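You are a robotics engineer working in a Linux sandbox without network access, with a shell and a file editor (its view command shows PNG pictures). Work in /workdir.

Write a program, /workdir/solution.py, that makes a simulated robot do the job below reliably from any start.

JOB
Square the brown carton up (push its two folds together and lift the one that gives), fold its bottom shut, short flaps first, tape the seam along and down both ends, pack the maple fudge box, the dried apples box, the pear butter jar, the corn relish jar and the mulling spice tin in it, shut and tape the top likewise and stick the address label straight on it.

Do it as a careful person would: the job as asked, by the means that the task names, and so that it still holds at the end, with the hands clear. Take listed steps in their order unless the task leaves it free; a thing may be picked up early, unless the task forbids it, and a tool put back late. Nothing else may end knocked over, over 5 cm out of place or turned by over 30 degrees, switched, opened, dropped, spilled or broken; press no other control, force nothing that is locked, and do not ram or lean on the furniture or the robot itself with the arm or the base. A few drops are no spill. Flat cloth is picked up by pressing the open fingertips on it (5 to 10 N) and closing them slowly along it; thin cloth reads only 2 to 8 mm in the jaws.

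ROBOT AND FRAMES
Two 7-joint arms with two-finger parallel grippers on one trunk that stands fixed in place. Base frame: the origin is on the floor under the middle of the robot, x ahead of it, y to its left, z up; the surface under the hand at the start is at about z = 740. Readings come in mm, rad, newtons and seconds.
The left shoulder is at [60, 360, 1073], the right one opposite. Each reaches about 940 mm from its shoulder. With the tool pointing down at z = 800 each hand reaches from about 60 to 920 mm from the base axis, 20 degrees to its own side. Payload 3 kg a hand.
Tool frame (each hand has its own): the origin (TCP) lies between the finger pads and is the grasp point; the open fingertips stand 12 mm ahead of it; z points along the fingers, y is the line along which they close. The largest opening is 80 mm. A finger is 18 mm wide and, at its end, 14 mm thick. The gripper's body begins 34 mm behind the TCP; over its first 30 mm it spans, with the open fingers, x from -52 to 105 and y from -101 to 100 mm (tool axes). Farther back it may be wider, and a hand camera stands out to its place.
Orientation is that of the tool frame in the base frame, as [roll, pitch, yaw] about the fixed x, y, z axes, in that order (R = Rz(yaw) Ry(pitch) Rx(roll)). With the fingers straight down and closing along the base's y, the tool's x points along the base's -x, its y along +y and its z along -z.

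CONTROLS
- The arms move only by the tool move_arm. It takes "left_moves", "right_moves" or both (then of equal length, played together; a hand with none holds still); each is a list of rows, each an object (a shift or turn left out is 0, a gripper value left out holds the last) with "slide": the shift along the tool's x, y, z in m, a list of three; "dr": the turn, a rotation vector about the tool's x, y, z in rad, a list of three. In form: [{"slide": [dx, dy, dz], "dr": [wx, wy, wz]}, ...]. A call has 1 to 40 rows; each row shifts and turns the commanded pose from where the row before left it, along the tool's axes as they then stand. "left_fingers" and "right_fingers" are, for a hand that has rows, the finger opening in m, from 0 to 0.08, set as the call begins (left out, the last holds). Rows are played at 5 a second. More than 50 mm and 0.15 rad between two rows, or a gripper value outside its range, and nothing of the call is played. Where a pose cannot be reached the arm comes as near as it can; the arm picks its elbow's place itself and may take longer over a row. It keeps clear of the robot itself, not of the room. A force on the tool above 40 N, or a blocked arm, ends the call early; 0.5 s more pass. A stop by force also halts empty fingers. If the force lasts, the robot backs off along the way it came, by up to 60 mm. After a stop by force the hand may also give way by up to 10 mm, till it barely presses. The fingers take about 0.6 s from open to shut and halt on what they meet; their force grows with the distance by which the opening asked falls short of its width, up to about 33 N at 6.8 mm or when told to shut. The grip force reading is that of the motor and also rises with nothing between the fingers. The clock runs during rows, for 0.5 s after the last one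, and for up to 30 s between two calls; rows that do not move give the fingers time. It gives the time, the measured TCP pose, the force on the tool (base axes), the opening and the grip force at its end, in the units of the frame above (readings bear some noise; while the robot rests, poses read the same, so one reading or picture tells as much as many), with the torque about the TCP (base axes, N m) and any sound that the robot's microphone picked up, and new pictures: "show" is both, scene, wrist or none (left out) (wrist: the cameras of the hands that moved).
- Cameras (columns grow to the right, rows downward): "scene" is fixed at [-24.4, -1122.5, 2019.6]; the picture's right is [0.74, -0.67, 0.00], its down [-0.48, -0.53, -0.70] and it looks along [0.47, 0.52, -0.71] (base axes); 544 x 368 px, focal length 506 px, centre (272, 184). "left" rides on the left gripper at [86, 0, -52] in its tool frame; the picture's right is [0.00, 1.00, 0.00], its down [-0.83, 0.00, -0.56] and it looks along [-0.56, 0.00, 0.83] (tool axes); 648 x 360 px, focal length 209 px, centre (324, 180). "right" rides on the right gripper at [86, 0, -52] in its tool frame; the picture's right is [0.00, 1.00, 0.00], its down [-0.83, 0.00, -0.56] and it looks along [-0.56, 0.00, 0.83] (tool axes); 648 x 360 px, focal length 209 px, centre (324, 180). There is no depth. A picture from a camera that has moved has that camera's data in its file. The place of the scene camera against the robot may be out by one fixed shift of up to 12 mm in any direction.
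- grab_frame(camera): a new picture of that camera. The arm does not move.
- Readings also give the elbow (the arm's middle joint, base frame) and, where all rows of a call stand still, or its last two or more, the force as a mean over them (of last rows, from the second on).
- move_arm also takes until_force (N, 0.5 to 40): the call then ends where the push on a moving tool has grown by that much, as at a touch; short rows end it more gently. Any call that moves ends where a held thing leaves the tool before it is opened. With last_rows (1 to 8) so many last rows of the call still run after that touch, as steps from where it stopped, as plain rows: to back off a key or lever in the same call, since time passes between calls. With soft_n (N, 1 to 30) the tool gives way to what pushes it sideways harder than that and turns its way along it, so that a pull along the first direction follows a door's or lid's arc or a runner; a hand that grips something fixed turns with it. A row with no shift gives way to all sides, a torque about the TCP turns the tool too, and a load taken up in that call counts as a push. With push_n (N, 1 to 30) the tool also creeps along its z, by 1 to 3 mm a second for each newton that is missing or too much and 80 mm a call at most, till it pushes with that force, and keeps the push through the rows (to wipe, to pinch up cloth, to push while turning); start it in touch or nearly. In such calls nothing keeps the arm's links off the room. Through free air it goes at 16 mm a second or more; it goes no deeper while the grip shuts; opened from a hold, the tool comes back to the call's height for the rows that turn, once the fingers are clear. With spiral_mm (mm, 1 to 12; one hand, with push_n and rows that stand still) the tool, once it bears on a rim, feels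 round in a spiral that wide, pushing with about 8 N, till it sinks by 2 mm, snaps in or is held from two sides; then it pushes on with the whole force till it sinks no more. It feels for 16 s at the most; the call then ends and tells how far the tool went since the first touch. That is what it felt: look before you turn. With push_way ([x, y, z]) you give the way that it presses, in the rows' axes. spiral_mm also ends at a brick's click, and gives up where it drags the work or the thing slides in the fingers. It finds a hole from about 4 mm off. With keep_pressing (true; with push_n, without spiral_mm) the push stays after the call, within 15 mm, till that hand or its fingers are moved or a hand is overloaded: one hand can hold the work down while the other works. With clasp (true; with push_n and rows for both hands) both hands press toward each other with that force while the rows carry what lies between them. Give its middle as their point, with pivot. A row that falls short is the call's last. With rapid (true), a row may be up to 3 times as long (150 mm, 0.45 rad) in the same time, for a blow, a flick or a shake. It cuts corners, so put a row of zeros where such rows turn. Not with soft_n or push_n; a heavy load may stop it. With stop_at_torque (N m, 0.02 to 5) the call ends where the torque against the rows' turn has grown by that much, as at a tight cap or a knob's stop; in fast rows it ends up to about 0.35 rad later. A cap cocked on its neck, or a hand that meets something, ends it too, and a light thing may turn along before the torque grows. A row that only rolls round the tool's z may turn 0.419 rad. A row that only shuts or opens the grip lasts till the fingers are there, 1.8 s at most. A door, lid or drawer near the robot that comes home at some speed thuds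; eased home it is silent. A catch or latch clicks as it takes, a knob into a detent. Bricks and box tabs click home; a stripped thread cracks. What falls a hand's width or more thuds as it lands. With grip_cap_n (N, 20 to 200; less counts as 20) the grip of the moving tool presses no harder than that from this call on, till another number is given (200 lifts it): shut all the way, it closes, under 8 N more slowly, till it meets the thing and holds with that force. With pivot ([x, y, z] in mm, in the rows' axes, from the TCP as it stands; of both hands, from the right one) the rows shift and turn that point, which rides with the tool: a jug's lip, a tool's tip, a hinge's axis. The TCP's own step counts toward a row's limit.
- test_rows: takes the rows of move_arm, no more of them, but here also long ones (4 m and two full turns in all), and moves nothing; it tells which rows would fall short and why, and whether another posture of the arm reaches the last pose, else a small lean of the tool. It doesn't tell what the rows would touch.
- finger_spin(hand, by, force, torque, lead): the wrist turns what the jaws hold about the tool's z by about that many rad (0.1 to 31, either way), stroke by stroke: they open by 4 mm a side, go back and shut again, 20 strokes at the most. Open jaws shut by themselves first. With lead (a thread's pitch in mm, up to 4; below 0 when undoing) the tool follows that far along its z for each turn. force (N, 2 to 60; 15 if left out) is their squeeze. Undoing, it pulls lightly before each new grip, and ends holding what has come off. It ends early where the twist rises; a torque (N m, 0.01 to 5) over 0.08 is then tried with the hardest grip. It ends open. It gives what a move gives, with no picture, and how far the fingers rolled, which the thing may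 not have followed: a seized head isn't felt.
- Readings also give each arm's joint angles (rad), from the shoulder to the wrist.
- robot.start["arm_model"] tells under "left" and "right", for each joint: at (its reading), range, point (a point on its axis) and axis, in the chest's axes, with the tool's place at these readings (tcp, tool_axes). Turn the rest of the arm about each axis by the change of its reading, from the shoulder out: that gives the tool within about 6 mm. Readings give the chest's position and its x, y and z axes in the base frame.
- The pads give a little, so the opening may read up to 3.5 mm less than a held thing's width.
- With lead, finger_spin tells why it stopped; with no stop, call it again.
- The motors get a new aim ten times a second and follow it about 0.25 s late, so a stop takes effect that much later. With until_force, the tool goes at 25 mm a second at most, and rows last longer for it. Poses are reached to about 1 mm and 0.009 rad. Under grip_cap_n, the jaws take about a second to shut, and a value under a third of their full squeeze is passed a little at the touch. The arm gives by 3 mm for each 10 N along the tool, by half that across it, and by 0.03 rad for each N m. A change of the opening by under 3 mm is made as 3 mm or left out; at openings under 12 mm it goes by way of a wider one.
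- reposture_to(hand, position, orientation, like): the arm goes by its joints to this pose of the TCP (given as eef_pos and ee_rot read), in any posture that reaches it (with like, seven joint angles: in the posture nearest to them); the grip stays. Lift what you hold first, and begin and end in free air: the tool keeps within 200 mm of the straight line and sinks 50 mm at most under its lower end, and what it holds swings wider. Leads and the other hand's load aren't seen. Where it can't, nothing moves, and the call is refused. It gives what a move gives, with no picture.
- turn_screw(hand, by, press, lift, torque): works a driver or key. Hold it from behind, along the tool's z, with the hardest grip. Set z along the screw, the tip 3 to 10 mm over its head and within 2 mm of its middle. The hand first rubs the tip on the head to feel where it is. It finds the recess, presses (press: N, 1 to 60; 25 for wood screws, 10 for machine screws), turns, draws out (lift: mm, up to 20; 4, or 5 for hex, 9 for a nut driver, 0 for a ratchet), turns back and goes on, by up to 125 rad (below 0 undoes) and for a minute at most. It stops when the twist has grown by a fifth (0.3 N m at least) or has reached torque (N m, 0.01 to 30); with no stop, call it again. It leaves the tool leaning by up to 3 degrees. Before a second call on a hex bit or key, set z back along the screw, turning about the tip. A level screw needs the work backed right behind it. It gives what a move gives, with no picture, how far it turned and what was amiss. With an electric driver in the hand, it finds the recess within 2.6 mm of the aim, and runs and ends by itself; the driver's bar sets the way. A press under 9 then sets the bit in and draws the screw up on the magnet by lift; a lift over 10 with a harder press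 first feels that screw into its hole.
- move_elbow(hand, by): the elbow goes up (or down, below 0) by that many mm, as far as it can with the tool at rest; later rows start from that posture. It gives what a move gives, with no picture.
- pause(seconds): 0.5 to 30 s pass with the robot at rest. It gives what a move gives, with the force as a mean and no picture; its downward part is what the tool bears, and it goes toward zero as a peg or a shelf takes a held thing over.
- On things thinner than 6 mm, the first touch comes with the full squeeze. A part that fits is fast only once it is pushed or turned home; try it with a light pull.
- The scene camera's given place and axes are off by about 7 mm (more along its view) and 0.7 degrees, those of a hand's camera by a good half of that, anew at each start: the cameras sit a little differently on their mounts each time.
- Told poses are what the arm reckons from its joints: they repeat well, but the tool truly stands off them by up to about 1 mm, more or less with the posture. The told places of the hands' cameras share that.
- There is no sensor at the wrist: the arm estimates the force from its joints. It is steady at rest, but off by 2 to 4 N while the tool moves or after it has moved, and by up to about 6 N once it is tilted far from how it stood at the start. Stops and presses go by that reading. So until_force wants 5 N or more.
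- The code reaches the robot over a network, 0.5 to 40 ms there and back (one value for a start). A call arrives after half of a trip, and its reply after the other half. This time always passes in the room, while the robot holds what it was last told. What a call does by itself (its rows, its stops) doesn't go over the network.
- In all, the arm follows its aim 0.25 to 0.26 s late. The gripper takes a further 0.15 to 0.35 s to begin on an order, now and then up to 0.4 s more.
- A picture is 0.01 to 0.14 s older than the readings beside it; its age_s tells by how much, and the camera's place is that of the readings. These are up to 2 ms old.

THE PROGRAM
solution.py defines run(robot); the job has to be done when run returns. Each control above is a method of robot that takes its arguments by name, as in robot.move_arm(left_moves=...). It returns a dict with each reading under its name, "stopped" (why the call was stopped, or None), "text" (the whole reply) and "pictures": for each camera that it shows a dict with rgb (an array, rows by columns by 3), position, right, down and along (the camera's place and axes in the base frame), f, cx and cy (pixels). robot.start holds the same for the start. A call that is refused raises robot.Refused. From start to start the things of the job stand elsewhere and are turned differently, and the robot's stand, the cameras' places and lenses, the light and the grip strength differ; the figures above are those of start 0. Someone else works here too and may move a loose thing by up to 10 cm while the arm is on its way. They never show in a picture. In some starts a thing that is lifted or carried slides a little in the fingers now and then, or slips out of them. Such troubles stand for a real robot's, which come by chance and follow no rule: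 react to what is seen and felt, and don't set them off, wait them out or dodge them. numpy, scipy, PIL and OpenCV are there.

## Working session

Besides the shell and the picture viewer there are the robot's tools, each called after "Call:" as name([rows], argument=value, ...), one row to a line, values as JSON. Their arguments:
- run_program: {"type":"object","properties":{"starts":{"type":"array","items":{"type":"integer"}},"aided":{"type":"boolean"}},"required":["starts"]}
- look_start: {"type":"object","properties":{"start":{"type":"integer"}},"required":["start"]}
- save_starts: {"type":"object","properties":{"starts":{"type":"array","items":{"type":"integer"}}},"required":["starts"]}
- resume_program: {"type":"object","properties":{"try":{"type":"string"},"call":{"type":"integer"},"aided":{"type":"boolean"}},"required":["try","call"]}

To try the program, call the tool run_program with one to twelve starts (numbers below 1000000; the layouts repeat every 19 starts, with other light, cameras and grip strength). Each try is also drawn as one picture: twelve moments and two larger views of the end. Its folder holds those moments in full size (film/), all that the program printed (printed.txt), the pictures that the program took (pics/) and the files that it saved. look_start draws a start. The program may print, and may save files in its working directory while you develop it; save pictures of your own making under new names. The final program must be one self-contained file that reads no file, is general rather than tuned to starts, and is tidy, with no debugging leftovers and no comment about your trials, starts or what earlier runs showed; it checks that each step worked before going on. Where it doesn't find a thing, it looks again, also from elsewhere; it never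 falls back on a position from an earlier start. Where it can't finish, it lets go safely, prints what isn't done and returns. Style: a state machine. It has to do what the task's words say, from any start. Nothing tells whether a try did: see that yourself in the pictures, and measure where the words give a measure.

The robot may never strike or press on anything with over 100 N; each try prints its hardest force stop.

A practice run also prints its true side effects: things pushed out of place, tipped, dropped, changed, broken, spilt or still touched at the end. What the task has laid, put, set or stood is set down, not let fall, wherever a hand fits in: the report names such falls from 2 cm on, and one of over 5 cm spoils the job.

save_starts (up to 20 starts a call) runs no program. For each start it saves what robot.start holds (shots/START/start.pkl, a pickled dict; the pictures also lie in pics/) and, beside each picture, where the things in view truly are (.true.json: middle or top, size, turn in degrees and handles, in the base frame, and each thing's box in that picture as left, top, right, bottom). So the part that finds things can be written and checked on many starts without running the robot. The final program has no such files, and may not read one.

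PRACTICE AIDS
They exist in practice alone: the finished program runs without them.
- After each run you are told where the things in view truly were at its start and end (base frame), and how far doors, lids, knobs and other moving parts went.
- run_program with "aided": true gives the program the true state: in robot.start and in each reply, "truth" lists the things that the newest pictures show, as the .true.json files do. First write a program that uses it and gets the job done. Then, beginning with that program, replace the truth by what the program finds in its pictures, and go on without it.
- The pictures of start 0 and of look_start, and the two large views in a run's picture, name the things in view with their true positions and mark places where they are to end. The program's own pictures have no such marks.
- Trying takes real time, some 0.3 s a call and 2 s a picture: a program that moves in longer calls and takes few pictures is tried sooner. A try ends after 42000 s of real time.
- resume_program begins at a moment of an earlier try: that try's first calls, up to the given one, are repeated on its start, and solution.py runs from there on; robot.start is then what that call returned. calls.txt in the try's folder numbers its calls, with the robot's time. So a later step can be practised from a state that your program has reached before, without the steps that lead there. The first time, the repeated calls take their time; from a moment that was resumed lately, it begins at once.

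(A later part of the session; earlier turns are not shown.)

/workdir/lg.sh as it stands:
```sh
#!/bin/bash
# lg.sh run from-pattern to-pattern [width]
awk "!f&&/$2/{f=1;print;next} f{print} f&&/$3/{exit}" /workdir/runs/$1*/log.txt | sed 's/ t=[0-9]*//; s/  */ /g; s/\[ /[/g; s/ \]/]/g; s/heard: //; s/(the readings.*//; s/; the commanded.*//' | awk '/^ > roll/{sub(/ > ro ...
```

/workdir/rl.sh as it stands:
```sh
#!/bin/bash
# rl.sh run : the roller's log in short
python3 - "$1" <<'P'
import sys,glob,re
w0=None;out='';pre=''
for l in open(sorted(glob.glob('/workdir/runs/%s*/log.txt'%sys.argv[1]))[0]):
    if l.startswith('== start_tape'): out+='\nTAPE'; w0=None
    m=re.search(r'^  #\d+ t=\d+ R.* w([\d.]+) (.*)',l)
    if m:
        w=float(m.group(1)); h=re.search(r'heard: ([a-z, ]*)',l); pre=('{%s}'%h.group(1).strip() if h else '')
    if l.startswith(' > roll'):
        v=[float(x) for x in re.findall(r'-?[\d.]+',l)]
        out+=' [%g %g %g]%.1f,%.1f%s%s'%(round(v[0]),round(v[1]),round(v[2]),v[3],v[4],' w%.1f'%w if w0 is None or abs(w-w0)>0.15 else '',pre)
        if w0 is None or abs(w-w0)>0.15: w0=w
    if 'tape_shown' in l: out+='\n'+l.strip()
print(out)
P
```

Call:
run_program(starts=[38,46,9,43], aided=true)

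```text
start 38: the program ran to its end; ended at 1180 s after 509 calls; force stops 0; side effects: maple fudge box was let fall 2 cm into its place; dried apples box was let fall 3 cm into its place; pear butter jar was let fall 2 cm into its place; mulling spice tin was let fall 4 cm into its place; picture: runs/100_start38/film.png
truly, at the start (base frame, mm): brown carton middle [713.0, -334.0, 742.0], turned -105.0 degrees; maple fudge box middle [730.0, -41.0, 758.0], turned -6.0 degrees; brown carton inside top [665.0, -321.0, 818.0], turned -105.0 degrees; dried apples box middle [689.0, 59.0, 762.0], turned -91.0 degrees; pear butter jar middle [617.0, -113.0, 763.0], turned -144.0 degrees; corn relish jar middle [612.0, 47.0, 763.0], turned -121.0 degrees; mulling spice tin middle [671.0, 160.0, 760.0], turned -81.0 degrees; address label middle [887.0, -43.0, 815.0], turned -117.0 degrees; brown carton back bottom flap middle [584.0, -455.0, 751.0], turned to 0.0 degrees (shut 90.0, open 0.0); brown carton front bottom flap middle [623.0, -310.0, 742.0], turned to 0.0 degrees (shut 90.0, open 0.0); brown carton left bottom flap middle [634.0, -282.0, 748.0], turned to 0.0 degrees (shut 90.0, open 0.0); brown carton right bottom flap middle [580.0, -485.0, 744.0], turned to -0.0 degrees (shut 90.0, open 0.0); brown carton back wall middle [675.0, -479.0, 751.0], turned to 178.0 degrees (shut 90.0, open 0.0); brown carton left wall middle [721.0, -305.0, 748.0], turned to 2.0 degrees (shut 90.0, open 0.0); label feeder middle [910.0, -55.0, 777.0], turned -117.0 degrees
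truly, at the end (base frame, mm): brown carton middle [607.0, -238.0, 797.0], turned 144.0 degrees; address label middle [673.0, -157.0, 855.0], turned -128.0 degrees; brown carton front top flap middle [630.0, -207.0, 853.0], turned to 90.2 degrees (shut 90.0, open 0.0); brown carton left top flap middle [705.0, -216.0, 849.0], turned to 89.9 degrees (shut 90.0, open 0.0); brown carton left wall middle [737.0, -237.0, 797.0], turned to 87.6 degrees (shut 90.0, open 0.0); brown carton right top flap middle [596.0, -132.0, 849.0], turned to 89.9 degrees (shut 90.0, open 0.0); brown carton back top flap middle [670.0, -141.0, 853.0], turned to 90.2 degrees (shut 90.0, open 0.0)
truly, parts that move: brown carton back bottom flap turns from 90 (shut) to 0 (open) degrees: 0 at the start, -0.2 to 90.3 on the way, 90 at the end; brown carton front bottom flap turns from 90 (shut) to 0 (open) degrees: 0 at the start, -3.6 to 90.3 on the way, 90 at the end; brown carton left bottom flap turns from 90 (shut) to 0 (open) degrees: 0 at the start, 0 to 114.1 on the way, 89.7 at the end; brown carton right bottom flap turns from 90 (shut) to 0 (open) degrees: -0 at the start, -0 to 113.9 on the way, 89.7 at the end; brown carton back wall turns from 90 (shut) to 0 (open) degrees: 178 at the start, 45 to 178 on the way, 92.4 at the end; brown carton left wall turns from 90 (shut) to 0 (open) degrees: 2 at the start, 2 to 91 on the way, 87.6 at the end; brown carton back top flap turns from 90 (shut) to 0 (open) degrees: 0 at the start, -150.1 to 90.3 on the way, 90.2 at the end; brown carton front top flap turns from 90 (shut) to 0 (open) degrees: 0 at the start, -153.1 to 90.3 on the way, 90.2 at the end
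pack: the corn relish jar is not in the jaws
The parcel is done.
ended #509 t=1180

start 46: the program ran to its end; ended at 1170 s after 525 calls; force stops 0; side effects: maple fudge box was let fall 3 cm into its place; dried apples box was let fall 3 cm into its place; pear butter jar was let fall 3 cm into its place; corn relish jar was let fall 3 cm into its place; mulling spice tin was let fall 3 cm into its place; picture: runs/100_start46/film.png
truly, at the start (base frame, mm): brown carton middle [672.0, -370.0, 742.0], turned -81.0 degrees; maple fudge box middle [706.0, -142.0, 758.0], turned -126.0 degrees; brown carton inside top [623.0, -378.0, 818.0], turned -81.0 degrees; dried apples box middle [745.0, -26.0, 762.0], turned -31.0 degrees; pear butter jar middle [604.0, -150.0, 763.0], turned -89.0 degrees; corn relish jar middle [607.0, -72.0, 763.0], turned 130.0 degrees; mulling spice tin middle [659.0, 67.0, 760.0], turned 158.0 degrees; address label middle [861.0, -50.0, 815.0], turned -81.0 degrees; brown carton left bottom flap middle [579.0, -355.0, 748.0], turned to 0.0 degrees (shut 90.0, open 0.0); brown carton front bottom flap middle [579.0, -385.0, 742.0], turned to 0.0 degrees (shut 90.0, open 0.0); brown carton back bottom flap middle [603.0, -533.0, 751.0], turned to 0.0 degrees (shut 90.0, open 0.0); brown carton left wall middle [667.0, -340.0, 748.0], turned to 2.0 degrees (shut 90.0, open 0.0); brown carton back wall middle [696.0, -518.0, 751.0], turned to 178.0 degrees (shut 90.0, open 0.0); brown carton left top flap middle [756.0, -326.0, 748.0], turned to 0.0 degrees (shut 90.0, open 0.0); brown carton front top flap middle [765.0, -355.0, 742.0], turned to 0.0 degrees (shut 90.0, open 0.0); brown carton back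 top flap middle [788.0, -503.0, 751.0], turned to 0.0 degrees (shut 90.0, open 0.0)
truly, at the end (base frame, mm): brown carton middle [672.0, -319.0, 797.0], turned 172.0 degrees; address label middle [684.0, -216.0, 855.0], turned -98.0 degrees; brown carton front top flap middle [677.0, -281.0, 853.0], turned to 89.9 degrees (shut 90.0, open 0.0); brown carton right top flap middle [611.0, -232.0, 849.0], turned to 89.8 degrees (shut 90.0, open 0.0); brown carton right wall middle [573.0, -228.0, 797.0], turned to 87.7 degrees (shut 90.0, open 0.0); brown carton left top flap middle [747.0, -253.0, 849.0], turned to 89.8 degrees (shut 90.0, open 0.0); brown carton back top flap middle [682.0, -204.0, 853.0], turned to 90.1 degrees (shut 90.0, open 0.0); brown carton left wall middle [785.0, -257.0, 797.0], turned to 87.7 degrees (shut 90.0, open 0.0); brown carton back wall middle [687.0, -166.0, 797.0], turned to 92.3 degrees (shut 90.0, open 0.0)
truly, parts that move: brown carton left bottom flap turns from 90 (shut) to 0 (open) degrees: 0 at the start, 0 to 113.1 on the way, 89.7 at the end; brown carton front bottom flap turns from 90 (shut) to 0 (open) degrees: 0 at the start, -3.6 to 90 on the way, 90 at the end; brown carton back bottom flap turns from 90 (shut) to 0 (open) degrees: 0 at the start, -0.6 to 90.3 on the way, 90 at the end; brown carton left wall turns from 90 (shut) to 0 (open) degrees: 2 at the start, 2 to 90.2 on the way, 87.7 at the end; brown carton back wall turns from 90 (shut) to 0 (open) degrees: 178 at the start, 45.5 to 178 on the way, 92.3 at the end; brown carton left top flap turns from 90 (shut) to 0 (open) degrees: 0 at the start, 0 to 113.2 on the way, 89.8 at the end; brown carton front top flap turns from 90 (shut) to 0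 (open) degrees: 0 at the start, -152.8 to 90.3 on the way, 89.9 at the end; brown carton back top flap turns from 90 (shut) to 0 (open) degrees: 0 at the start, -152.4 to 90.3 on the way, 90.1 at the end
The parcel is done.
ended #525 t=1170

start 9: the program ran to its end; ended at 1086 s after 471 calls; force stops 0; side effects: maple fudge box was let fall 2 cm into its place; dried apples box was let fall 3 cm into its place; corn relish jar was let fall 3 cm into its place; mulling spice tin was let fall 4 cm into its place; picture: runs/100_start9/film.png
truly, at the start (base frame, mm): brown carton middle [727.0, -182.0, 742.0], turned -106.0 degrees; maple fudge box middle [707.0, 4.0, 758.0], turned 53.0 degrees; brown carton inside top [680.0, -169.0, 818.0], turned -106.0 degrees; dried apples box middle [704.0, 121.0, 762.0], turned 91.0 degrees; pear butter jar middle [726.0, 271.0, 763.0], turned 123.0 degrees; corn relish jar middle [620.0, 98.0, 763.0], turned -109.0 degrees; mulling spice tin middle [610.0, 195.0, 760.0], turned 166.0 degrees; address label middle [881.0, 99.0, 815.0], turned -112.0 degrees; brown carton back bottom flap middle [596.0, -301.0, 751.0], turned to 0.0 degrees (shut 90.0, open 0.0); brown carton back wall middle [687.0, -327.0, 751.0], turned to 178.0 degrees (shut 90.0, open 0.0); brown carton front bottom flap middle [637.0, -157.0, 742.0], turned to 0.0 degrees (shut 90.0, open 0.0); brown carton back top flap middle [777.0, -352.0, 751.0], turned to 0.0 degrees (shut 90.0, open 0.0); brown carton left bottom flap middle [649.0, -129.0, 748.0], turned to 0.0 degrees (shut 90.0, open 0.0); brown carton left wall middle [735.0, -153.0, 748.0], turned to 2.0 degrees (shut 90.0, open 0.0); label feeder middle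 [905.0, 89.0, 777.0], turned -112.0 degrees; brown carton front top flap middle [818.0, -208.0, 742.0], turned to 0.0 degrees (shut 90.0, open 0.0)
truly, at the end (base frame, mm): brown carton middle [616.0, -241.0, 797.0], turned 144.0 degrees; address label middle [678.0, -155.0, 855.0], turned -125.0 degrees; brown carton front top flap middle [638.0, -210.0, 853.0], turned to 90.1 degrees (shut 90.0, open 0.0); brown carton left top flap middle [713.0, -218.0, 849.0], turned to 89.8 degrees (shut 90.0, open 0.0); red tape gun middle [768.0, -575.0, 769.0], turned 19.0 degrees; brown carton right top flap middle [603.0, -135.0, 849.0], turned to 89.8 degrees (shut 90.0, open 0.0); brown carton left wall middle [745.0, -239.0, 797.0], turned to 87.5 degrees (shut 90.0, open 0.0); brown carton back top flap middle [678.0, -143.0, 853.0], turned to 90.1 degrees (shut 90.0, open 0.0)
truly, parts that move: brown carton back bottom flap turns from 90 (shut) to 0 (open) degrees: 0 at the start, -0.5 to 90.3 on the way, 90 at the end; brown carton back wall turns from 90 (shut) to 0 (open) degrees: 178 at the start, 45 to 178 on the way, 92.5 at the end; brown carton front bottom flap turns from 90 (shut) to 0 (open) degrees: 0 at the start, -3.6 to 90.3 on the way, 90 at the end; brown carton back top flap turns from 90 (shut) to 0 (open) degrees: 0 at the start, -150 to 90.3 on the way, 90.1 at the end; brown carton left bottom flap turns from 90 (shut) to 0 (open) degrees: 0 at the start, 0 to 113.2 on the way, 89.7 at the end; brown carton left wall turns from 90 (shut) to 0 (open) degrees: 2 at the start, 2 to 135 on the way, 87.5 at the end; brown carton front top flap turns from 90 (shut) to 0 (open) degrees: 0 at the start, -151.4 to 90.3 on the way, 90.1 at the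 end; brown carton left top flap turns from 90 (shut) to 0 (open) degrees: 0 at the start, 0 to 113.8 on the way, 89.8 at the end
The parcel is done.
ended #471 t=1086

start 43: the program ran to its end; ended at 1178 s after 653 calls; force stops 1, the hardest at 40 N; side effects: parcel gun is still touched; parcel back bottom is still touched; parcel front bottom is still touched; picture: runs/100_start43/film.png
truly, at the start (base frame, mm): brown carton middle [785.0, -216.0, 742.0], turned -87.0 degrees; maple fudge box middle [577.0, 129.0, 758.0], turned 86.0 degrees; brown carton inside top [736.0, -219.0, 818.0], turned -87.0 degrees; dried apples box middle [767.0, 192.0, 762.0], turned 100.0 degrees; pear butter jar middle [686.0, -45.0, 763.0], turned -136.0 degrees; corn relish jar middle [750.0, 60.0, 763.0], turned -175.0 degrees; mulling spice tin middle [676.0, 140.0, 760.0], turned 108.0 degrees; address label middle [880.0, 4.0, 815.0], turned -110.0 degrees; brown carton left bottom flap middle [694.0, -191.0, 748.0], turned to 0.0 degrees (shut 90.0, open 0.0); brown carton front bottom flap middle [692.0, -221.0, 742.0], turned to 0.0 degrees (shut 90.0, open 0.0); brown carton back bottom flap middle [700.0, -371.0, 751.0], turned to 0.0 degrees (shut 90.0, open 0.0); brown carton right bottom flap middle [706.0, -401.0, 744.0], turned to -0.0 degrees (shut 90.0, open 0.0); brown carton left wall middle [784.0, -186.0, 748.0], turned to 2.0 degrees (shut 90.0, open 0.0)
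truly, at the end (base frame, mm): brown carton middle [544.0, -172.0, 871.0], turned -55.0 degrees; maple fudge box middle [597.0, 251.0, 758.0], turned 73.0 degrees; brown carton inside top [607.0, -128.0, 921.0], turned -55.0 degrees; dried apples box middle [767.0, 192.0, 762.0], turned 100.0 degrees; pear butter jar middle [670.0, 200.0, 763.0], turned 156.0 degrees; corn relish jar middle [777.0, 282.0, 763.0], turned 118.0 degrees; mulling spice tin middle [684.0, 268.0, 760.0], turned 41.0 degrees; address label middle [880.0, 4.0, 815.0], turned -110.0 degrees; brown carton front bottom flap middle [571.0, -153.0, 946.0], turned to 60.5 degrees (shut 90.0, open 0.0); red tape gun middle [844.0, -577.0, 787.0], turned 32.0 degrees; brown carton left bottom flap middle [567.0, -69.0, 924.0], turned to 88.9 degrees (shut 90.0, open 0.0); brown carton right bottom flap middle [643.0, -183.0, 924.0], turned to 88.9 degrees (shut 90.0, open 0.0); brown carton back bottom flap middle [640.0, -99.0, 946.0], turned to 59.9 degrees (shut 90.0, open 0.0); brown carton left wall middle [544.0, -38.0, 871.0], turned to 92.2 degrees (shut 90.0, open 0.0); brown carton right wall middle [666.0, -214.0, 871.0], turned to 92.2 degrees (shut 90.0, open 0.0); brown carton back wall middle [667.0, -80.0, 871.0], turned to 87.8 degrees (shut 90.0, open 0.0)
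truly, parts that move: brown carton left bottom flap turns from 90 (shut) to 0 (open) degrees: 0 at the start, 0 to 111.8 on the way, 88.9 at the end; brown carton front bottom flap turns from 90 (shut) to 0 (open) degrees: 0 at the start, -3.6 to 88.5 on the way, 60.5 at the end; brown carton back bottom flap turns from 90 (shut) to 0 (open) degrees: 0 at the start, -0.6 to 90 on the way, 59.9 at the end; brown carton right bottom flap turns from 90 (shut) to 0 (open) degrees: -0 at the start, -0 to 115.3 on the way, 88.9 at the end; brown carton left wall turns from 90 (shut) to 0 (open) degrees: 2 at the start, 2 to 134.8 on the way, 92.2 at the end; brown carton back wall turns from 90 (shut) to 0 (open) degrees: 178 at the start, 45.2 to 178 on the way, 87.8 at the end; brown carton right wall turns from 90 (shut) to 0 (open) degrees: 2 at the start, 2 to 134.8 on the way, 92.2 at the end; brown carton back top flap turns from 90 (shut) to 0 (open) degrees: 0 at the start, 0 to 1.5 on the way, 1.5 at the end
fetch gun: a move was cut short: stopped in row 1 (right hand): the force on the tool passed its limit at 40 N (the readings are from after the stop); the commanded pose is now the measured one
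start tape: the tape does not come off the roll
start tape: the tape does not come off the roll
start tape: the tape does not come off the roll
start tape: the tape does not come off the roll
start tape: the roller is caught
recover: a move was cut short: out of reach
recover: a move was cut short: out of reach
recover: a move was cut short: out of reach
recover: a move was cut short: out of reach
recover: a move was cut short: out of reach
recover: a move was cut short: out of reach
Not done: tape the bottom; pack the goods; fold the top shut; tape the top; stick the label on
ended #653 t=1178
```

```bash
cd /workdir; for r in runs/100_*; do echo "--- $r"; cat $r/printed.txt | cut -c1-140 | head -30; done
```

```text
--- runs/100_start38
pack: the corn relish jar is not in the jaws
The parcel is done.
ended #509 t=1180
--- runs/100_start43
fetch gun: a move was cut short: stopped in row 1 (right hand): the force on the tool passed its limit at 40 N (the readings are from after 
start tape: the tape does not come off the roll
start tape: the tape does not come off the roll
start tape: the tape does not come off the roll
start tape: the tape does not come off the roll
start tape: the roller is caught
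recover: a move was cut short: out of reach
recover: a move was cut short: out of reach
recover: a move was cut short: out of reach
recover: a move was cut short: out of reach
recover: a move was cut short: out of reach
recover: a move was cut short: out of reach
Not done: tape the bottom; pack the goods; fold the top shut; tape the top; stick the label on
ended #653 t=1178
--- runs/100_start46
The parcel is done.
ended #525 t=1170
--- runs/100_start9
The parcel is done.
ended #471 t=1086
```

```bash
cd /workdir && ./lg.sh 100_start43 '== fetch_gun' '== start_tape' 175 | head -60; ./rl.sh 100_start43 | head -3 | cut -c1-1500
```

```text
== fetch_gun #140 [42 29 1 106 -26 17 39] [-2 -8 -11 129 -2 58 -12]
 #141 R[744 -587 930] e[0.2 -1. -0.3] F[1.4 -1.3 0.] w50.1 
 >#142 see_gun [783.3 -650.6] 33.2 true - sc0.80 0.6s
 #143 R[800 -639 835] e[-0.1 0.6 0.4] F[-0.4 -1.1 0.6] w50.1 
 >#144 see_gun [782.9 -651.8] 33.1 true [1.3 0.1 29.] yaw+1 tilt0 sc0.75 0.6s
 #145 R[800 -641 777] e[-0.2 -0.4 -0.3] F[-0.1 0.3 0.7] w50.1 
 #146 R[800 -641 769] e[0.6 -0.4 0.5] F[0.6 -0.3 1.4] w32.0 
 #147 R[800 -641 768] e[0.3 0.1 -0.1] F[-0.9 0.5 1.6] w22.0 g35 
 #148 R[791 -633 769] e[0.9 0.2 -0.1] F[0.4 0.7 -0.8] w22.0 
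 #149 R[790 -633 770] e[0.5 0.2 0.3] F[0.3 -0.9 0.4] w50.1 
 #150 R[791 -633 835] e[1.2 -0. -0.4] F[2.1 0.8 0.5] w50.1 
 (44 s)
== fetch_gun #150 [42 29 1 106 -26 17 39] [-20 61 0 57 0 61 -51]
 #151 R[745 -585 930] e[1.3 0.4 0.2] F[-0.1 0.6 0.3] w50.1 
 >#152 see_gun [774.2 -643.] 31.3 true - sc0.79 0.6s
 #153 R[813 -619 834] e[-0.1 0.1 -1.1] F[0.6 -0.5 -1.] w50.1 
 >#154 see_gun [773. -644.3] 31.2 true [2.4 0.1 29.] yaw+1 tilt0 sc0.78 0.6s
 #155 R[805 -624 762] e[-0.3 0.5 1.3] F[-0.3 0.9 2.] w50.1 
 #156 R[817 -619 753] e[0.7 -1. 1.7] F[-0.8 0.1 4.3] w32.0 
 #157 R[818 -618 753] e[1.1 0.1 2.] F[-1.4 -0.1 2.5] w22.0 g35 stopped in row 1 (right hand): the force on the tool passed its limit at 40 N 
 (34 s)
== recover #157 [42 28 1 106 -26 17 38] [-20 78 2 39 0 61 -50]
 #158 R[814 -620 1021] e[-2.2 -1.6 -86.7] F[0.7 -0.9 0.1] w22.0 right hand out of reach, approached as far as the arm can: row 15 (row 15: the arm is stretched; short by 10.0 
 #159 repose R[540 -480 1060] e[-274.1 140.4 38.5] F[1.1 -0.6 1.8] w22.0 
 (15 s)
== fetch_gun #159 [42 28 1 106 -26 17 38] [-7 -8 -6 129 -1 58 -13]
 #160 R[743 -586 928] e[-0.2 -0. -2.] F[0.5 -0.1 0.5] w50.1 
 >#161 see_gun [778. -642.6] 31.0 true - sc0.80 0.7s
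 #162 R[817 -619 836] e[0.1 0.1 1.] F[-0.4 0.4 -0.4] w50.1 
 >#163 see_gun [777.6 -643.9] 30.9 true [1.7 0. 29.] yaw+0 tilt0 sc0.79 0.6s
 #164 R[809 -625 760] e[-0.5 -0.1 0.2] F[0.1 0.7 2.] w50.1 
 #165 R[822 -618 753] e[0.6 0.3 2.1] F[-1.6 0.3 2.9] w32.0 
 #166 R[822 -617 753] e[0.5 0.9 1.7] F[3.1 0. 3.6] w22.0 g35 
 #167 R[820 -618 773] e[-0.7 -0.6 0.] F[1. 0.1 -2.3] w22.0 
 (34 s)
== hang_gun #167 [42 28 1 106 -26 17 38] [-19 75 1 40 0 61 -50]
 #168 R[644 -568 787] e[-0.2 -0.2 -0.1] F[-0.1 1.8 -3.9] w22.0 
 #169 R[627 -351 1098] e[0.4 0.9 -0.9] F[-2.4 1.6 -3.] w22.0 
 #170 R[661 -294 1099] e[0.2 0.4 0.2] F[-2.2 -0.8 -3.2] w22.0 
 #171 R[653 -308 1163] e[0.3 1.1 -0.3] F[-1.5 1.1 -1.6] w22.0 
 (45 s)
== start_tape #171 [42 28 1 106 -26 17 38] [-22 0 11 127 99 72 52]


TAPE [-70 38 -10]-2.0,-2.6 w22.0 [-138 -52 -52]-1.4,-3.5 [-134 -52 -52]-0.9,-2.3 [-130 -52 -52]-1.1,-1.0 [-127 -52 -52]-0.7,0.1 [-124 -52 -52]-0.4,-0.5 [-121 -52 -52]-0.7,0.5 [-118 -52 -52]3.0,-1.2{rip} [-120 -52 -52]-1.5,0.8 [-112 -52 -52]5.4,0.2 [-112 -44 -52]3.5,-0.8 [-109 -46 -52]7.4,0.0 [-112 -36 -52]1.9,-0.8 [-109 -38 -52]7.3,0.3{rip} [-112 -28 -52]2.5,-1.3 [-109 -30 -52]7.0,0.0 [-112 -20 -52]1.5,-0.1 [-109 -22 -52]6.3,0.2 [-112 -12 -52]1.5,-0.6 [-109 -14 -52]6.4,0.8 [-112 -4 -52]-1.3,-0.7 [-109 -6 -52]5.2,0.1 [-120 -52 -52]-0.4,-0.4 [-112 -52 -52]2.3,0.0 [-109 -54 -52]5.9,-1.1 [-112 -44 -52]1.5,-1.0 [-109 -46 -52]6.4,0.0 [-112 -36 -52]1.6,0.4 [-109 -38 -52]6.3,1.5 [-112 -28 -52]-0.0,0.2 [-109 -30 -52]5.2,0.8 [-112 -20 -52]0.4,-1.1 [-109 -22 -52]4.5,0.7 [-112 -12 -52]1.0,-0.1 [-109 -14 -52]5.6,0.8 [-112 -4 -52]-1.1,-1.4 [-109 -6 -52]5.7,3.3 [-120 -52 -52]-1.6,-0.3 [-112 -52 -52]-1.0,0.0 [-109 -54 -52]5.8,0.4 [-112 -44 -52]0.3,0.0 [-109 -46 -52]5.2,-1.1 [-112 -36 -52]1.2,-1.8 [-109 -38 -52]5.5,1.0 [-112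 -28 -52]-1.4,-2.0 [-109 -30 -52]4.2,0.8 [-112 -20 -52]-1.4,-1.2 [-109 -22 -52]3.7,-0.3 [-106 -22 -52]8.7,0.5 [-112 -12 -52]-2.5,-0.8 [-109 -14 -52]3.1,-0.6 [-106 -14 -52]8.1,0.4 [-112 -4 -52]-1.1,-1.7 [-109 -6 -52]3.0,2.1 [-106 -6 -52]6.7,1.0
TAPE [-70 38 -10]-0.7,-1.0 w22.0 [-138 -52 -52]-0.9,-0.2 [-134 -52 -52]0.6,0.1 [-130 -52 -52]-0.0,0.0 [-127 -52 -52]0.4,0.3 [-124 -52 -52]-0.3,-0.9 [-121 -52 -52]-0.4,0.4 [-118 -52 -52]-0.2,1.9 [-115 -52 -52]-1.3,-2.0 [-112 -52 -52]3.9,-0.7 [-120 -52 -52]-2.3,-0.4 [-112 -52 -52]8.1,0.1 [-112 -44 -52]4.2,-0.8 [-112 -36 -52]4.3,-0.6 [-112 -28 -52]4.5,-1.3 [-112 -20 -52]3.7,-1.9 [-109 -22 -52]7.7,1.0 w22.2 [-112 -12 -52]2.2,0.1 [-109 -14 -52]6.9,-0.7 [-112 -4 -52]0.0,0.5 [-109 -6 -52]6.3,-0.3 [-112 0 -52]2.3,-1.2 [-109 -2 -52]6.7,0.2 [-120 -52 -52]-1.1,0.0 [-112 -52 -52]4.1,-0.2 [-109 -54 -52]6.0,1.0 w22.4 [-112 -44 -52]-0.7,-0.3 [-109 -46 -52]5.2,-0.7 [-112 -36 -52]0.4,0.2 [-109 -38 -52]6.7,0.2 [-112 -28 -52]1.1,-0.7 [-109 -30 -52]4.3,0.4 [-112 -20 -52]1.0,-1.2 [-109 -22 -52]5.8,-0.3 [-112 -12 -52]-0.2,-1.1 [-109 -14 -52]5.2,-0.1 [-112 -4 -52]0.1,-1.3 [-109 -6 -52]3.6,1.0 [-106 -6 -52]7.4,-0.5 [-112 2 -52]-1.0,-0.7 [-109 0 -52]2.9,0.6 [-106 0 -52]6.3,-0.6 [-120 -52 -52]-2.2,0.2 [-112 -52 -52]-0.9,-1.8 [-109 -54 -52]2.3,0.5 [-106 -54 -52]4.8,-0.3 [-112 -44 -52]-2.4,-0.2 [-109 -46 -52]2.1,-0.5 [-106 -46 -52]6.5,-0.5 [-112 -36 -52]-1.5,-1.6 [-109 -38 -52]1.9,0.6 [-106 -38 -52]7.2,0.4 [-112 -28 -52]-1.2,-0.8 [-109 -30 -52]0.8,-1.1 [-106 -30 -52]8.5,0.0 [-112 -20 -52]-1.5,-0.9 [-109 -22 -52]1.9,-0.3 [-106 -22 -52]7.1,0.3 [-112 -12 -52]-0.4,-1.1 [-109 -14 -52]2.1,-1.0 [-106 -14 -52]7.5,-0.4 [-112 -4 -52]-0.8,-1.0 [-109 -6 -52]2.0,1.5 [-106 -6 -52]6.8,1.7 [-112 2 -52]-0.9,-0.8 [-109 0
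```

```bash
cd /workdir && ./lg.sh 100_start43 '== start_tape' '== recover' 175 | head -22; grep -n "hanging\|^== " runs/100_start43/log.txt | sed -n '18,75p' | sed 's/  */ /g' | cut -c1-190; for s in 38 46 9; do ./rl.sh 100_start$s | grep -v '^$' | cut -c1-900; grep hanging runs/100_start$s/log.txt | sed 's/  */ /g' | cut -c1-190; done
```

```text
== start_tape #171 [42 28 1 106 -26 17 38] [-22 0 11 127 99 72 52]
 #172 R[762 -230 1150] e[0.7 1.2 -0.4] F[-2. 0.6 -2.6] w22.0 > [-70 38 -10] push -2.0 -2.6
 >#173 hanging (array([1.2, -2.]), np.float64(0.8140380969945935)) true [0.3 -0.2 28.9] [93.7 17. 28.4] in fit [95.5 17. 29.4] 0.6s
 #174 test right hand would fall short: row 1, 2 (row 1: joint 7 at its end (1 is at the sh
 #175 test every row is in reach
 #176 R[910 -319 967] e[0.5 1.2 -0.4] F[-1.3 0.6 -3.5] w22.0 > [-138. -52. -52.] push -1.4 -3.5
 #177 R[906 -317 968] e[0.6 1.2 0.2] F[-1.2 -0.2 -2.3] w22.0 > [-134. -52. -52.] push -0.9 -2.3
 #178 R[902 -316 967] e[0.1 0.4 -0.5] F[-1.4 1.5 -3.3] w22.0 > [-130. -52. -52.] push -1.1 -1.0
 #179 R[899 -315 967] e[-0.3 -0.5 -0.1] F[-1.5 0.7 -2.2] w22.0 > [-127. -52. -52.] push -0.7 0.1
 #180 R[897 -313 967] e[-0.4 0.1 -0.3] F[-1. 1. -2.8] w22.0 > [-124. -52. -52.] push -0.4 -0.5
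 #181 R[895 -311 967] e[0.1 0.4 -0.1] F[-2.1 -0.3 -1.8] w22.0 > [-121. -52. -52.] push -0.7 0.5
 #182 R[893 -311 966] e[0.8 -1.3 -0.8] F[2.2 -0.4 -3.5] w22.0 rip> [-118. -52. -52.] push 3.0 -1.2
 #183 R[896 -312 968] e[0. 0.6 -0.8] F[-1.7 1.9 -1.5] w22.0 > [-120.5 -52. -52.] push -1.5 0.8
 #184 R[890 -310 969] e[0.7 -2.4 0.] F[4.6 -1. -2.1] w22.0 > [-112.5 -52. -52.] push 5.4 0.2
 #185 R[890 -310 976] e[1.2 -1.8 -0.5] F[2.5 -0.8 -3.1] w22.0 > [-112.5 -44. -52.] push 3.5 -0.8
 #186 R[888 -309 976] e[1.8 -2.7 0.9] F[6.2 -2.2 -2.3] w22.0 > [-109. -45.5 -52.] push 7.4 0.0
 #187 R[889 -309 985] e[0.3 -0.7 0.2] F[1.1 0. -3.1] w22.1 > [-112.5 -36. -52.] push 1.9 -0.8
 #188 R[887 -309 984] e[1.6 -2.8 0.6] F[5.7 -2.8 -2.] w22.1 rip> [-109. -37.5 -52.] push 7.3 0.3
 #189 R[889 -308 993] e[0.4 -0.2 0.3] F[2. 0.2 -3.6] w22.1 > [-112.5 -28. -52.] push 2.5 -1.3
 #190 R[887 -309 992] e[1.4 -2.3 0.9] F[5.2 -3.2 -2.3] w22.1 > [-109. -29.5 -52.] push 7.0 0.0
 #191 R[889 -309 1002] e[-0.2 -0.6 0.8] F[0.2 -0.7 -2.4] w22.1 > [-112.5 -20. -52.] push 1.5 -0.1
177:== recover #157 t=354 [ 42 28 1 106 -26 17 38] [-20 78 2 39 0 61 -50]
181:== fetch_gun #159 t=362 [ 42 28 1 106 -26 17 38] [ -7 -8 -6 129 -1 58 -13]
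191:== hang_gun #167 t=378 [ 42 28 1 106 -26 17 38] [-19 75 1 40 0 61 -50]
197:== start_tape #171 t=395 [ 42 28 1 106 -26 17 38] [-22 0 11 127 99 72 52]
200: >#173 hanging (array([ 1.2, -2. ]), np.float64(0.8140380969945935)) true [ 0.3 -0.2 28.9] [93.7 17. 28.4] in fit [95.5 17. 29.4] 0.6s
312:== recover #229 t=457 [ 42 28 1 106 -26 18 38] [-16 52 13 69 89 66 108]
323:== fetch_gun #238 t=489 [ 42 28 1 106 -26 17 38] [-11 -8 -2 129 0 58 -13]
333:== hang_gun #246 t=506 [ 42 28 1 106 -26 17 38] [-20 73 2 44 0 60 -51]
339:== start_tape #250 t=524 [ 42 28 1 106 -26 17 38] [-22 0 10 126 99 72 53]
342: >#252 hanging (array([ 1., -2.]), np.float64(0.7880174142343027)) true [ 0.4 0.3 28.9] [93.8 17.5 29.7] in fit [95.6 17.5 30.5] 0.6s
478:== recover #320 t=597 [ 42 28 1 106 -26 17 38] [-16 50 13 71 90 66 108]
501:== long_flaps #343 t=663 [ 19 11 18 106 -4 62 -27] [ -11 14 16 101 -4 63 -108]
516:== fetch_gun #358 t=701 [ 43 28 0 108 -30 19 46] [ -9 -8 -4 129 0 58 -13]
526:== hang_gun #366 t=717 [ 43 28 0 108 -30 19 46] [-19 74 1 41 0 61 -51]
532:== start_tape #370 t=734 [ 43 28 0 108 -30 19 46] [-18 3 13 121 98 71 53]
535: >#372 hanging (array([0.5, 2. ]), np.float64(0.6625970804466391)) true [-0.4 0.6 28.5] [93.1 17.3 29.5] in fit [91. 17.3 29.9] 0.6s
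672:== recover #441 t=807 [ 43 28 0 108 -30 19 46] [-10 56 15 62 86 64 108]
683:== fetch_gun #450 t=837 [ 43 28 1 108 -30 19 46] [ -7 -8 -6 129 -1 58 -12]
693:== hang_gun #458 t=853 [ 43 28 1 108 -30 19 46] [-20 71 1 47 0 58 -51]
699:== start_tape #462 t=870 [ 43 28 1 108 -30 19 46] [-19 3 13 122 98 72 53]
702: >#464 hanging (array([2., 1.]), np.float64(0.6808823744455973)) true [-0.2 0.7 28.8] [94.3 17.8 28.3] in fit [92.9 17.8 30. ] 0.6s
862:== recover #545 t=953 [ 43 28 0 108 -30 19 46] [-10 52 16 67 86 63 103]
885:== long_flaps #568 t=1020 [ 17 5 14 114 -1 60 -30] [ -7 18 18 96 -6 66 -104]
902:== fetch_gun #585 t=1063 [ 39 29 4 106 -31 19 43] [ -7 -8 -6 129 -1 58 -13]
912:== hang_gun #593 t=1079 [ 39 29 4 106 -31 19 42] [-19 78 1 35 0 64 -50]
918:== start_tape #597 t=1096 [ 39 29 4 106 -31 19 43] [-19 6 14 118 96 72 54]
921: >#599 hanging (array([-6.5, 0. ]), np.float64(0.7400560833158947)) true [-0.5 0.6 22.5] [92.3 17.3 34.2] in fit [93.8 17.3 28.8] 0.5s
993:== recover #636 t=1143 [ 40 28 4 106 -31 19 43] [-14 26 22 99 103 63 56]
1000:== recover #641 t=1162 [ 40 29 4 106 -31 20 43] [-19 80 1 31 -5 70 -48]
1004:== recover #643 t=1165 [ 40 29 4 106 -31 20 43] [-18 84 -2 24 0 73 -49]
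1008:== recover #645 t=1168 [ 40 29 4 106 -31 20 43] [-17 80 -1 30 -1 70 -49]
1012:== recover #647 t=1171 [ 40 29 4 106 -31 20 42] [-18 84 0 23 -2 74 -49]
1016:== recover #649 t=1173 [ 40 29 4 106 -31 20 42] [-17 79 -2 32 0 69 -49]
1020:== give_up #651 t=1176 [ 40 29 4 106 -31 20 42] [-17 78 -2 33 0 69 -49]
1024:== report #653 t=1178 [ 40 29 4 106 -31 20 42] [-18 80 0 30 -3 71 -48]
TAPE [-70 38 -10]0.8,-3.8 w22.1 [-138 -52 -52]1.3,-3.0 [-134 -52 -52]1.9,-4.1 [-130 -52 -52]-0.7,0.4 [-127 -52 -52]0.3,0.8 [-124 -52 -52]1.6,1.1{rip} [-121 -52 -52]4.6,1.4 [-120 -52 -52]-0.6,1.1 [-112 -52 -52]8.3,1.1 [-112 -44 -52]6.2,-0.4 [-112 -36 -52]7.1,-0.2{rip} [-112 -28 -52]6.3,-1.0 [-112 -20 -52]5.2,0.3 [-112 -12 -52]4.6,-0.4{rip} [-112 -4 -52]5.1,2.5 [-97 17 -10]-0.2,0.4 [-97 13 -10]-1.5,1.3 [-97 10 -10]-0.9,1.0 [-97 7 -10]-0.1,1.3 [-97 4 -10]-0.6,5.1 [-92 3 -10]0.6,7.9 [-82 3 -10]1.0,8.4{rip} [-60 3 -10]-0.1,8.6{rip} [-30 7 -10]1.1,7.9{rip} [-4 7 -10]0.5,10.8{rip} [18 8 -5]0.3,7.7{rip} [38 8 0]1.3,10.3{rip, rip} [63 8 8]0.7,10.0{rip} [83 8 14]0.9,9.1{rip} [98 8 20]0.5,7.4{rip} [125 -8 86]-0.3,-0.1 [121 -8 86]-0.2,0.8 [118 -8 86]0.4,1.5 [115 -8 86]-7.1,1.8{rip} [114 -12 86]-7.7,2.0 [114 -22 86]-5.2,1.2{rip} [114 -38 86]-6.3,1.6{rip} [113 -56 86]-5.5,1.0 [109 -56 52]-5.2,0.3 [109
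> tape_shown [100. 100. 100.]
TAPE [-70 38 -10]-0.3,0.7 w22.1 [-138 -52 -56]-0.6,-0.5 [-134 -52 -56]-0.3,0.2 [-130 -52 -56]0.4,-0.3 [-127 -52 -56]-0.7,-0.3 [-124 -52 -56]-0.2,0.3 [-121 -52 -56]-0.8,0.5 [-118 -52 -56]4.5,-0.2{rip} [-120 -52 -56]-0.7,-0.2 [-112 -52 -56]8.5,0.6 [-112 -44 -56]9.7,0.0 [-112 -36 -56]6.9,0.1{rip} [-112 -28 -56]8.2,-0.6 [-112 -20 -56]7.0,-0.7 [-112 -12 -56]7.0,-0.3{rip} [-112 -4 -56]7.0,-2.3 [-97 17 -10]-0.5,-0.2 [-97 13 -10]0.8,0.4 [-97 10 -10]0.7,1.1 [-97 7 -10]0.7,2.3 [-97 4 -10]1.6,8.6{rip} [-92 4 -10]0.9,6.9 [-82 4 -10]2.1,7.5{rip} [-60 3 -10]1.1,9.5{rip} [-30 7 -10]1.9,8.6{rip} [-4 7 -10]1.8,7.6{rip} [18 7 -5]2.3,8.7{rip, rip} [38 7 0]1.2,9.0{rip} [63 7 8]1.4,9.1{rip} [83 7 14]1.0,8.0{rip} [98 7 20]0.6,7.9{rip} [125 -8 86]0.2,-0.1 [121 -8 86]-4.1,0.9{rip} [120 -12 86]-9.4,2.3 [120 -22 86]-8.9,1.4{rip} [120 -38 86]-8.5,1.6 [120 -56 86]-8.7,1.0{rip, snap, rip} [117 -56 52]-5.3,0.9 [117 -
> tape_shown [ 95. 100. 100.]
 >#165 hanging (array([ 0., -2.]), np.float64(0.7829563434307392)) true [ 0.5 -0.4 28.5] [94. 16.5 27.9] in fit [96. 16.5 27.9] 0.6s
 >#409 hanging (array([ 0., -2.]), np.float64(0.7986423785869892)) true [ 1.1 -0. 27.5] [94.5 17.4 27.8] in fit [96.5 17.4 27.8] 0.6s
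TAPE [-70 38 -10]2.9,-5.4 w22.0 [-138 -52 -52]2.3,-4.5 [-134 -52 -52]2.8,-4.4 [-130 -52 -52]-0.1,-0.1 [-127 -52 -52]-0.1,-0.1 [-124 -52 -52]-0.2,-0.5 [-121 -52 -52]2.7,-0.4 [-118 -52 -52]6.1,0.0{rip} [-120 -52 -52]-1.1,-0.8 [-112 -52 -52]5.8,0.0 w22.2 [-112 -44 -52]4.3,-1.6 [-112 -36 -52]3.9,-1.0{rip} [-109 -38 -52]7.5,0.2 w22.6 [-112 -28 -52]0.8,-1.0 [-109 -30 -52]6.2,-0.3{rip} [-112 -20 -52]2.0,-1.2 [-109 -22 -52]6.2,-1.1 [-112 -12 -52]1.9,-0.6 [-109 -14 -52]6.0,-0.2{rip} [-112 -4 -52]1.6,-0.9 [-109 -6 -52]6.2,0.8 [-112 4 -52]-0.1,-0.1 [-109 2 -52]3.4,2.8{rip} [-106 2 -52]8.3,4.1 w22.4 [-97 17 -10]-0.1,-1.3 w22.0 [-97 13 -10]0.6,0.7 [-97 10 -10]0.6,1.4 [-97 7 -10]0.7,4.2 [-97 4 -10]0.2,5.4 [-92 3 -10]2.1,6.9 [-82 3 -10]1.9,9.0{rip} [-60 3 -10]2.2,8.3{rip} [-30 7 -10]1.5,8.0{rip} [-4 7 -10]0.7,10.6{rip} [18 8 -5]1.6,7.2{rip} [38 7 0]1.4,10.1{rip} [63 8 8]1.7,9.9{rip, rip} [83 8 14]2.3,9
> tape_shown [100. 100. 100.]
TAPE [-70 38 -10]0.4,-0.7 w22.0 [-138 -52 -52]-1.0,0.5 [-134 -52 -52]-1.3,0.9 [-130 -52 -52]0.9,-0.4 [-127 -52 -52]1.6,0.0 [-124 -52 -52]1.8,-1.3 [-121 -52 -52]1.3,-1.9 [-118 -52 -52]3.3,-1.3 [-120 -52 -52]1.6,-2.3 [-112 -52 -52]7.0,-1.4{rip} [-112 -44 -52]4.7,-1.6 w22.2 [-112 -36 -52]4.1,-0.8{rip} [-109 -38 -52]6.6,0.0 w22.6 [-112 -28 -52]1.6,-1.3 [-109 -30 -52]6.0,-1.2{rip} [-112 -20 -52]1.2,-1.2 [-109 -22 -52]7.1,-0.5 [-112 -12 -52]2.0,-1.0 [-109 -14 -52]7.4,0.0{rip} [-112 -4 -52]1.9,-0.9 [-109 -6 -52]6.3,-0.6 [-112 4 -52]1.6,-1.1 [-109 2 -52]5.8,1.2{rip} [-97 17 -10]-0.2,-0.3 w22.0 [-97 13 -10]0.6,-1.3 [-97 10 -10]0.4,-0.3 [-97 7 -10]1.2,1.2 [-97 4 -10]2.1,7.3 [-92 4 -10]1.7,7.9 [-82 4 -10]1.5,8.1{rip} [-60 3 -10]2.2,7.6{rip} [-30 7 -10]3.2,8.2{rip} [-4 7 -10]3.5,10.5{rip} [18 8 -5]1.8,8.3{rip} [38 8 0]2.6,9.9{rip} [63 8 8]3.8,9.1{rip} [83 8 14]4.0,10.4{rip}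 [98 9 20]2.7,8.2{rip} [12
> tape_shown [100. 100. 100.]
 >#165 hanging (array([ 1.2, -1. ]), np.float64(0.7626797358194987)) true [ 0.4 0.1 28.2] [93.7 17.8 28.7] in fit [94.5 17.8 29.7] 0.6s
 >#406 hanging (array([ 0.8, -1. ]), np.float64(0.7443471056349734)) true [ 0.3 0.3 27.6] [93.7 17.5 29.5] in fit [94.6 17.5 30.1] 0.5s
TAPE [-70 38 -10]-1.2,-4.3 w21.9 [-138 -52 -56]-0.8,-4.5 [-134 -52 -56]-0.4,-5.0 [-130 -52 -56]-0.1,0.4 [-127 -52 -56]0.3,-0.3 [-124 -52 -56]-1.1,-0.3 [-121 -52 -56]-1.4,0.1 [-118 -52 -56]2.8,0.3{rip} [-115 -52 -56]6.5,0.6 [-120 -52 -56]-2.3,-0.2 [-112 -52 -56]7.1,-0.2 [-112 -44 -56]4.3,-0.6 w22.3 [-112 -36 -56]4.5,-1.0 [-112 -28 -56]4.5,-2.9{rip} [-112 -20 -56]5.7,-2.5 [-112 -12 -56]5.5,-2.7 [-112 -4 -56]4.3,-2.4{rip} [-112 2 -56]5.0,-1.9 [-97 17 -10]0.7,0.5 w21.9 [-97 13 -10]-1.4,2.0 [-97 10 -10]-1.5,4.3{rip} [-97 7 -10]-0.7,9.6 [-92 7 -10]0.4,9.4 [-82 8 -10]-0.1,8.6{rip} [-60 8 -10]0.5,9.7{rip} [-30 7 -10]0.3,7.3{rip} [-4 7 -10]1.1,7.8{rip} [18 7 -5]0.1,9.2{rip} [38 7 0]-0.1,6.8{rip, rip} [63 6 8]1.1,11.6{rip} [83 7 14]0.8,8.7{rip} [98 7 20]-0.1,6.4{rip} [125 -8 86]-1.8,1.4 [121 -8 86]-1.5,-1.3{rip} [118 -8 86]-5.9,-1.1 [117 -12 86]-5.4,-1.2 [116 -22 86]-4.1,-0.5{rip} [115 -38 86]-3.8
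> tape_shown [100. 100.  80.]
TAPE [-70 38 -10]0.5,-1.1 w21.9 [-138 -52 -56]-0.3,-0.7 [-134 -52 -56]1.2,-1.4 [-130 -52 -56]0.3,0.2 [-127 -52 -56]0.5,-0.6 [-124 -52 -56]-0.1,-1.1 [-121 -52 -56]-0.0,-0.7{rip} [-118 -52 -56]4.0,-0.8 [-120 -52 -56]-2.2,-0.9 [-112 -52 -56]7.9,-0.1 w22.1 [-112 -44 -56]4.4,-2.5 w22.3 [-112 -36 -56]3.7,-2.4 [-109 -38 -56]8.9,-0.2 [-112 -28 -56]2.7,-1.0{rip} [-109 -30 -56]8.7,0.5 [-112 -20 -56]1.8,-2.1 [-109 -22 -56]8.3,0.0 [-112 -12 -56]2.1,-2.1{rip} [-109 -14 -56]8.4,-1.0 [-112 -4 -56]2.2,-0.7{rip} [-109 -6 -56]8.2,1.2 [-112 3 -56]1.4,0.0 [-109 1 -56]8.1,0.6 [-97 17 -10]0.7,1.1 w21.9 [-97 13 -10]-0.4,0.7 [-97 10 -10]-1.4,1.5 [-97 7 -10]-0.7,6.1{rip} [-92 6 -10]0.3,7.3 [-82 6 -10]1.7,8.5{rip} [-60 6 -10]1.7,7.6{rip} [-30 7 -10]1.5,8.6{rip} [-4 7 -10]1.1,7.2{rip} [18 7 -5]0.8,9.0{rip, rip} [38 7 0]1.0,10.6{rip} [63 8 8]1.0,9.3{rip} [83 8 14]0.6,9.0{rip} [98 8 20]-1.3,9.4{rip} [125 -8 86]-0.7,
> tape_shown [100. 100. 100.]
 >#143 hanging (array([-0.2, -3. ]), np.float64(0.7580694051889273)) true [ 0.3 -0. 29.3] [93.8 17. 28.2] in fit [96.9 17. 27.9] 0.6s
 >#366 hanging (array([-0.8, -3. ]), np.float64(0.7375566042386569)) true [-0.2 -0.3 28.6] [93.2 17.2 28.8] in fit [96.3 17.2 28.1] 0.6s
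```

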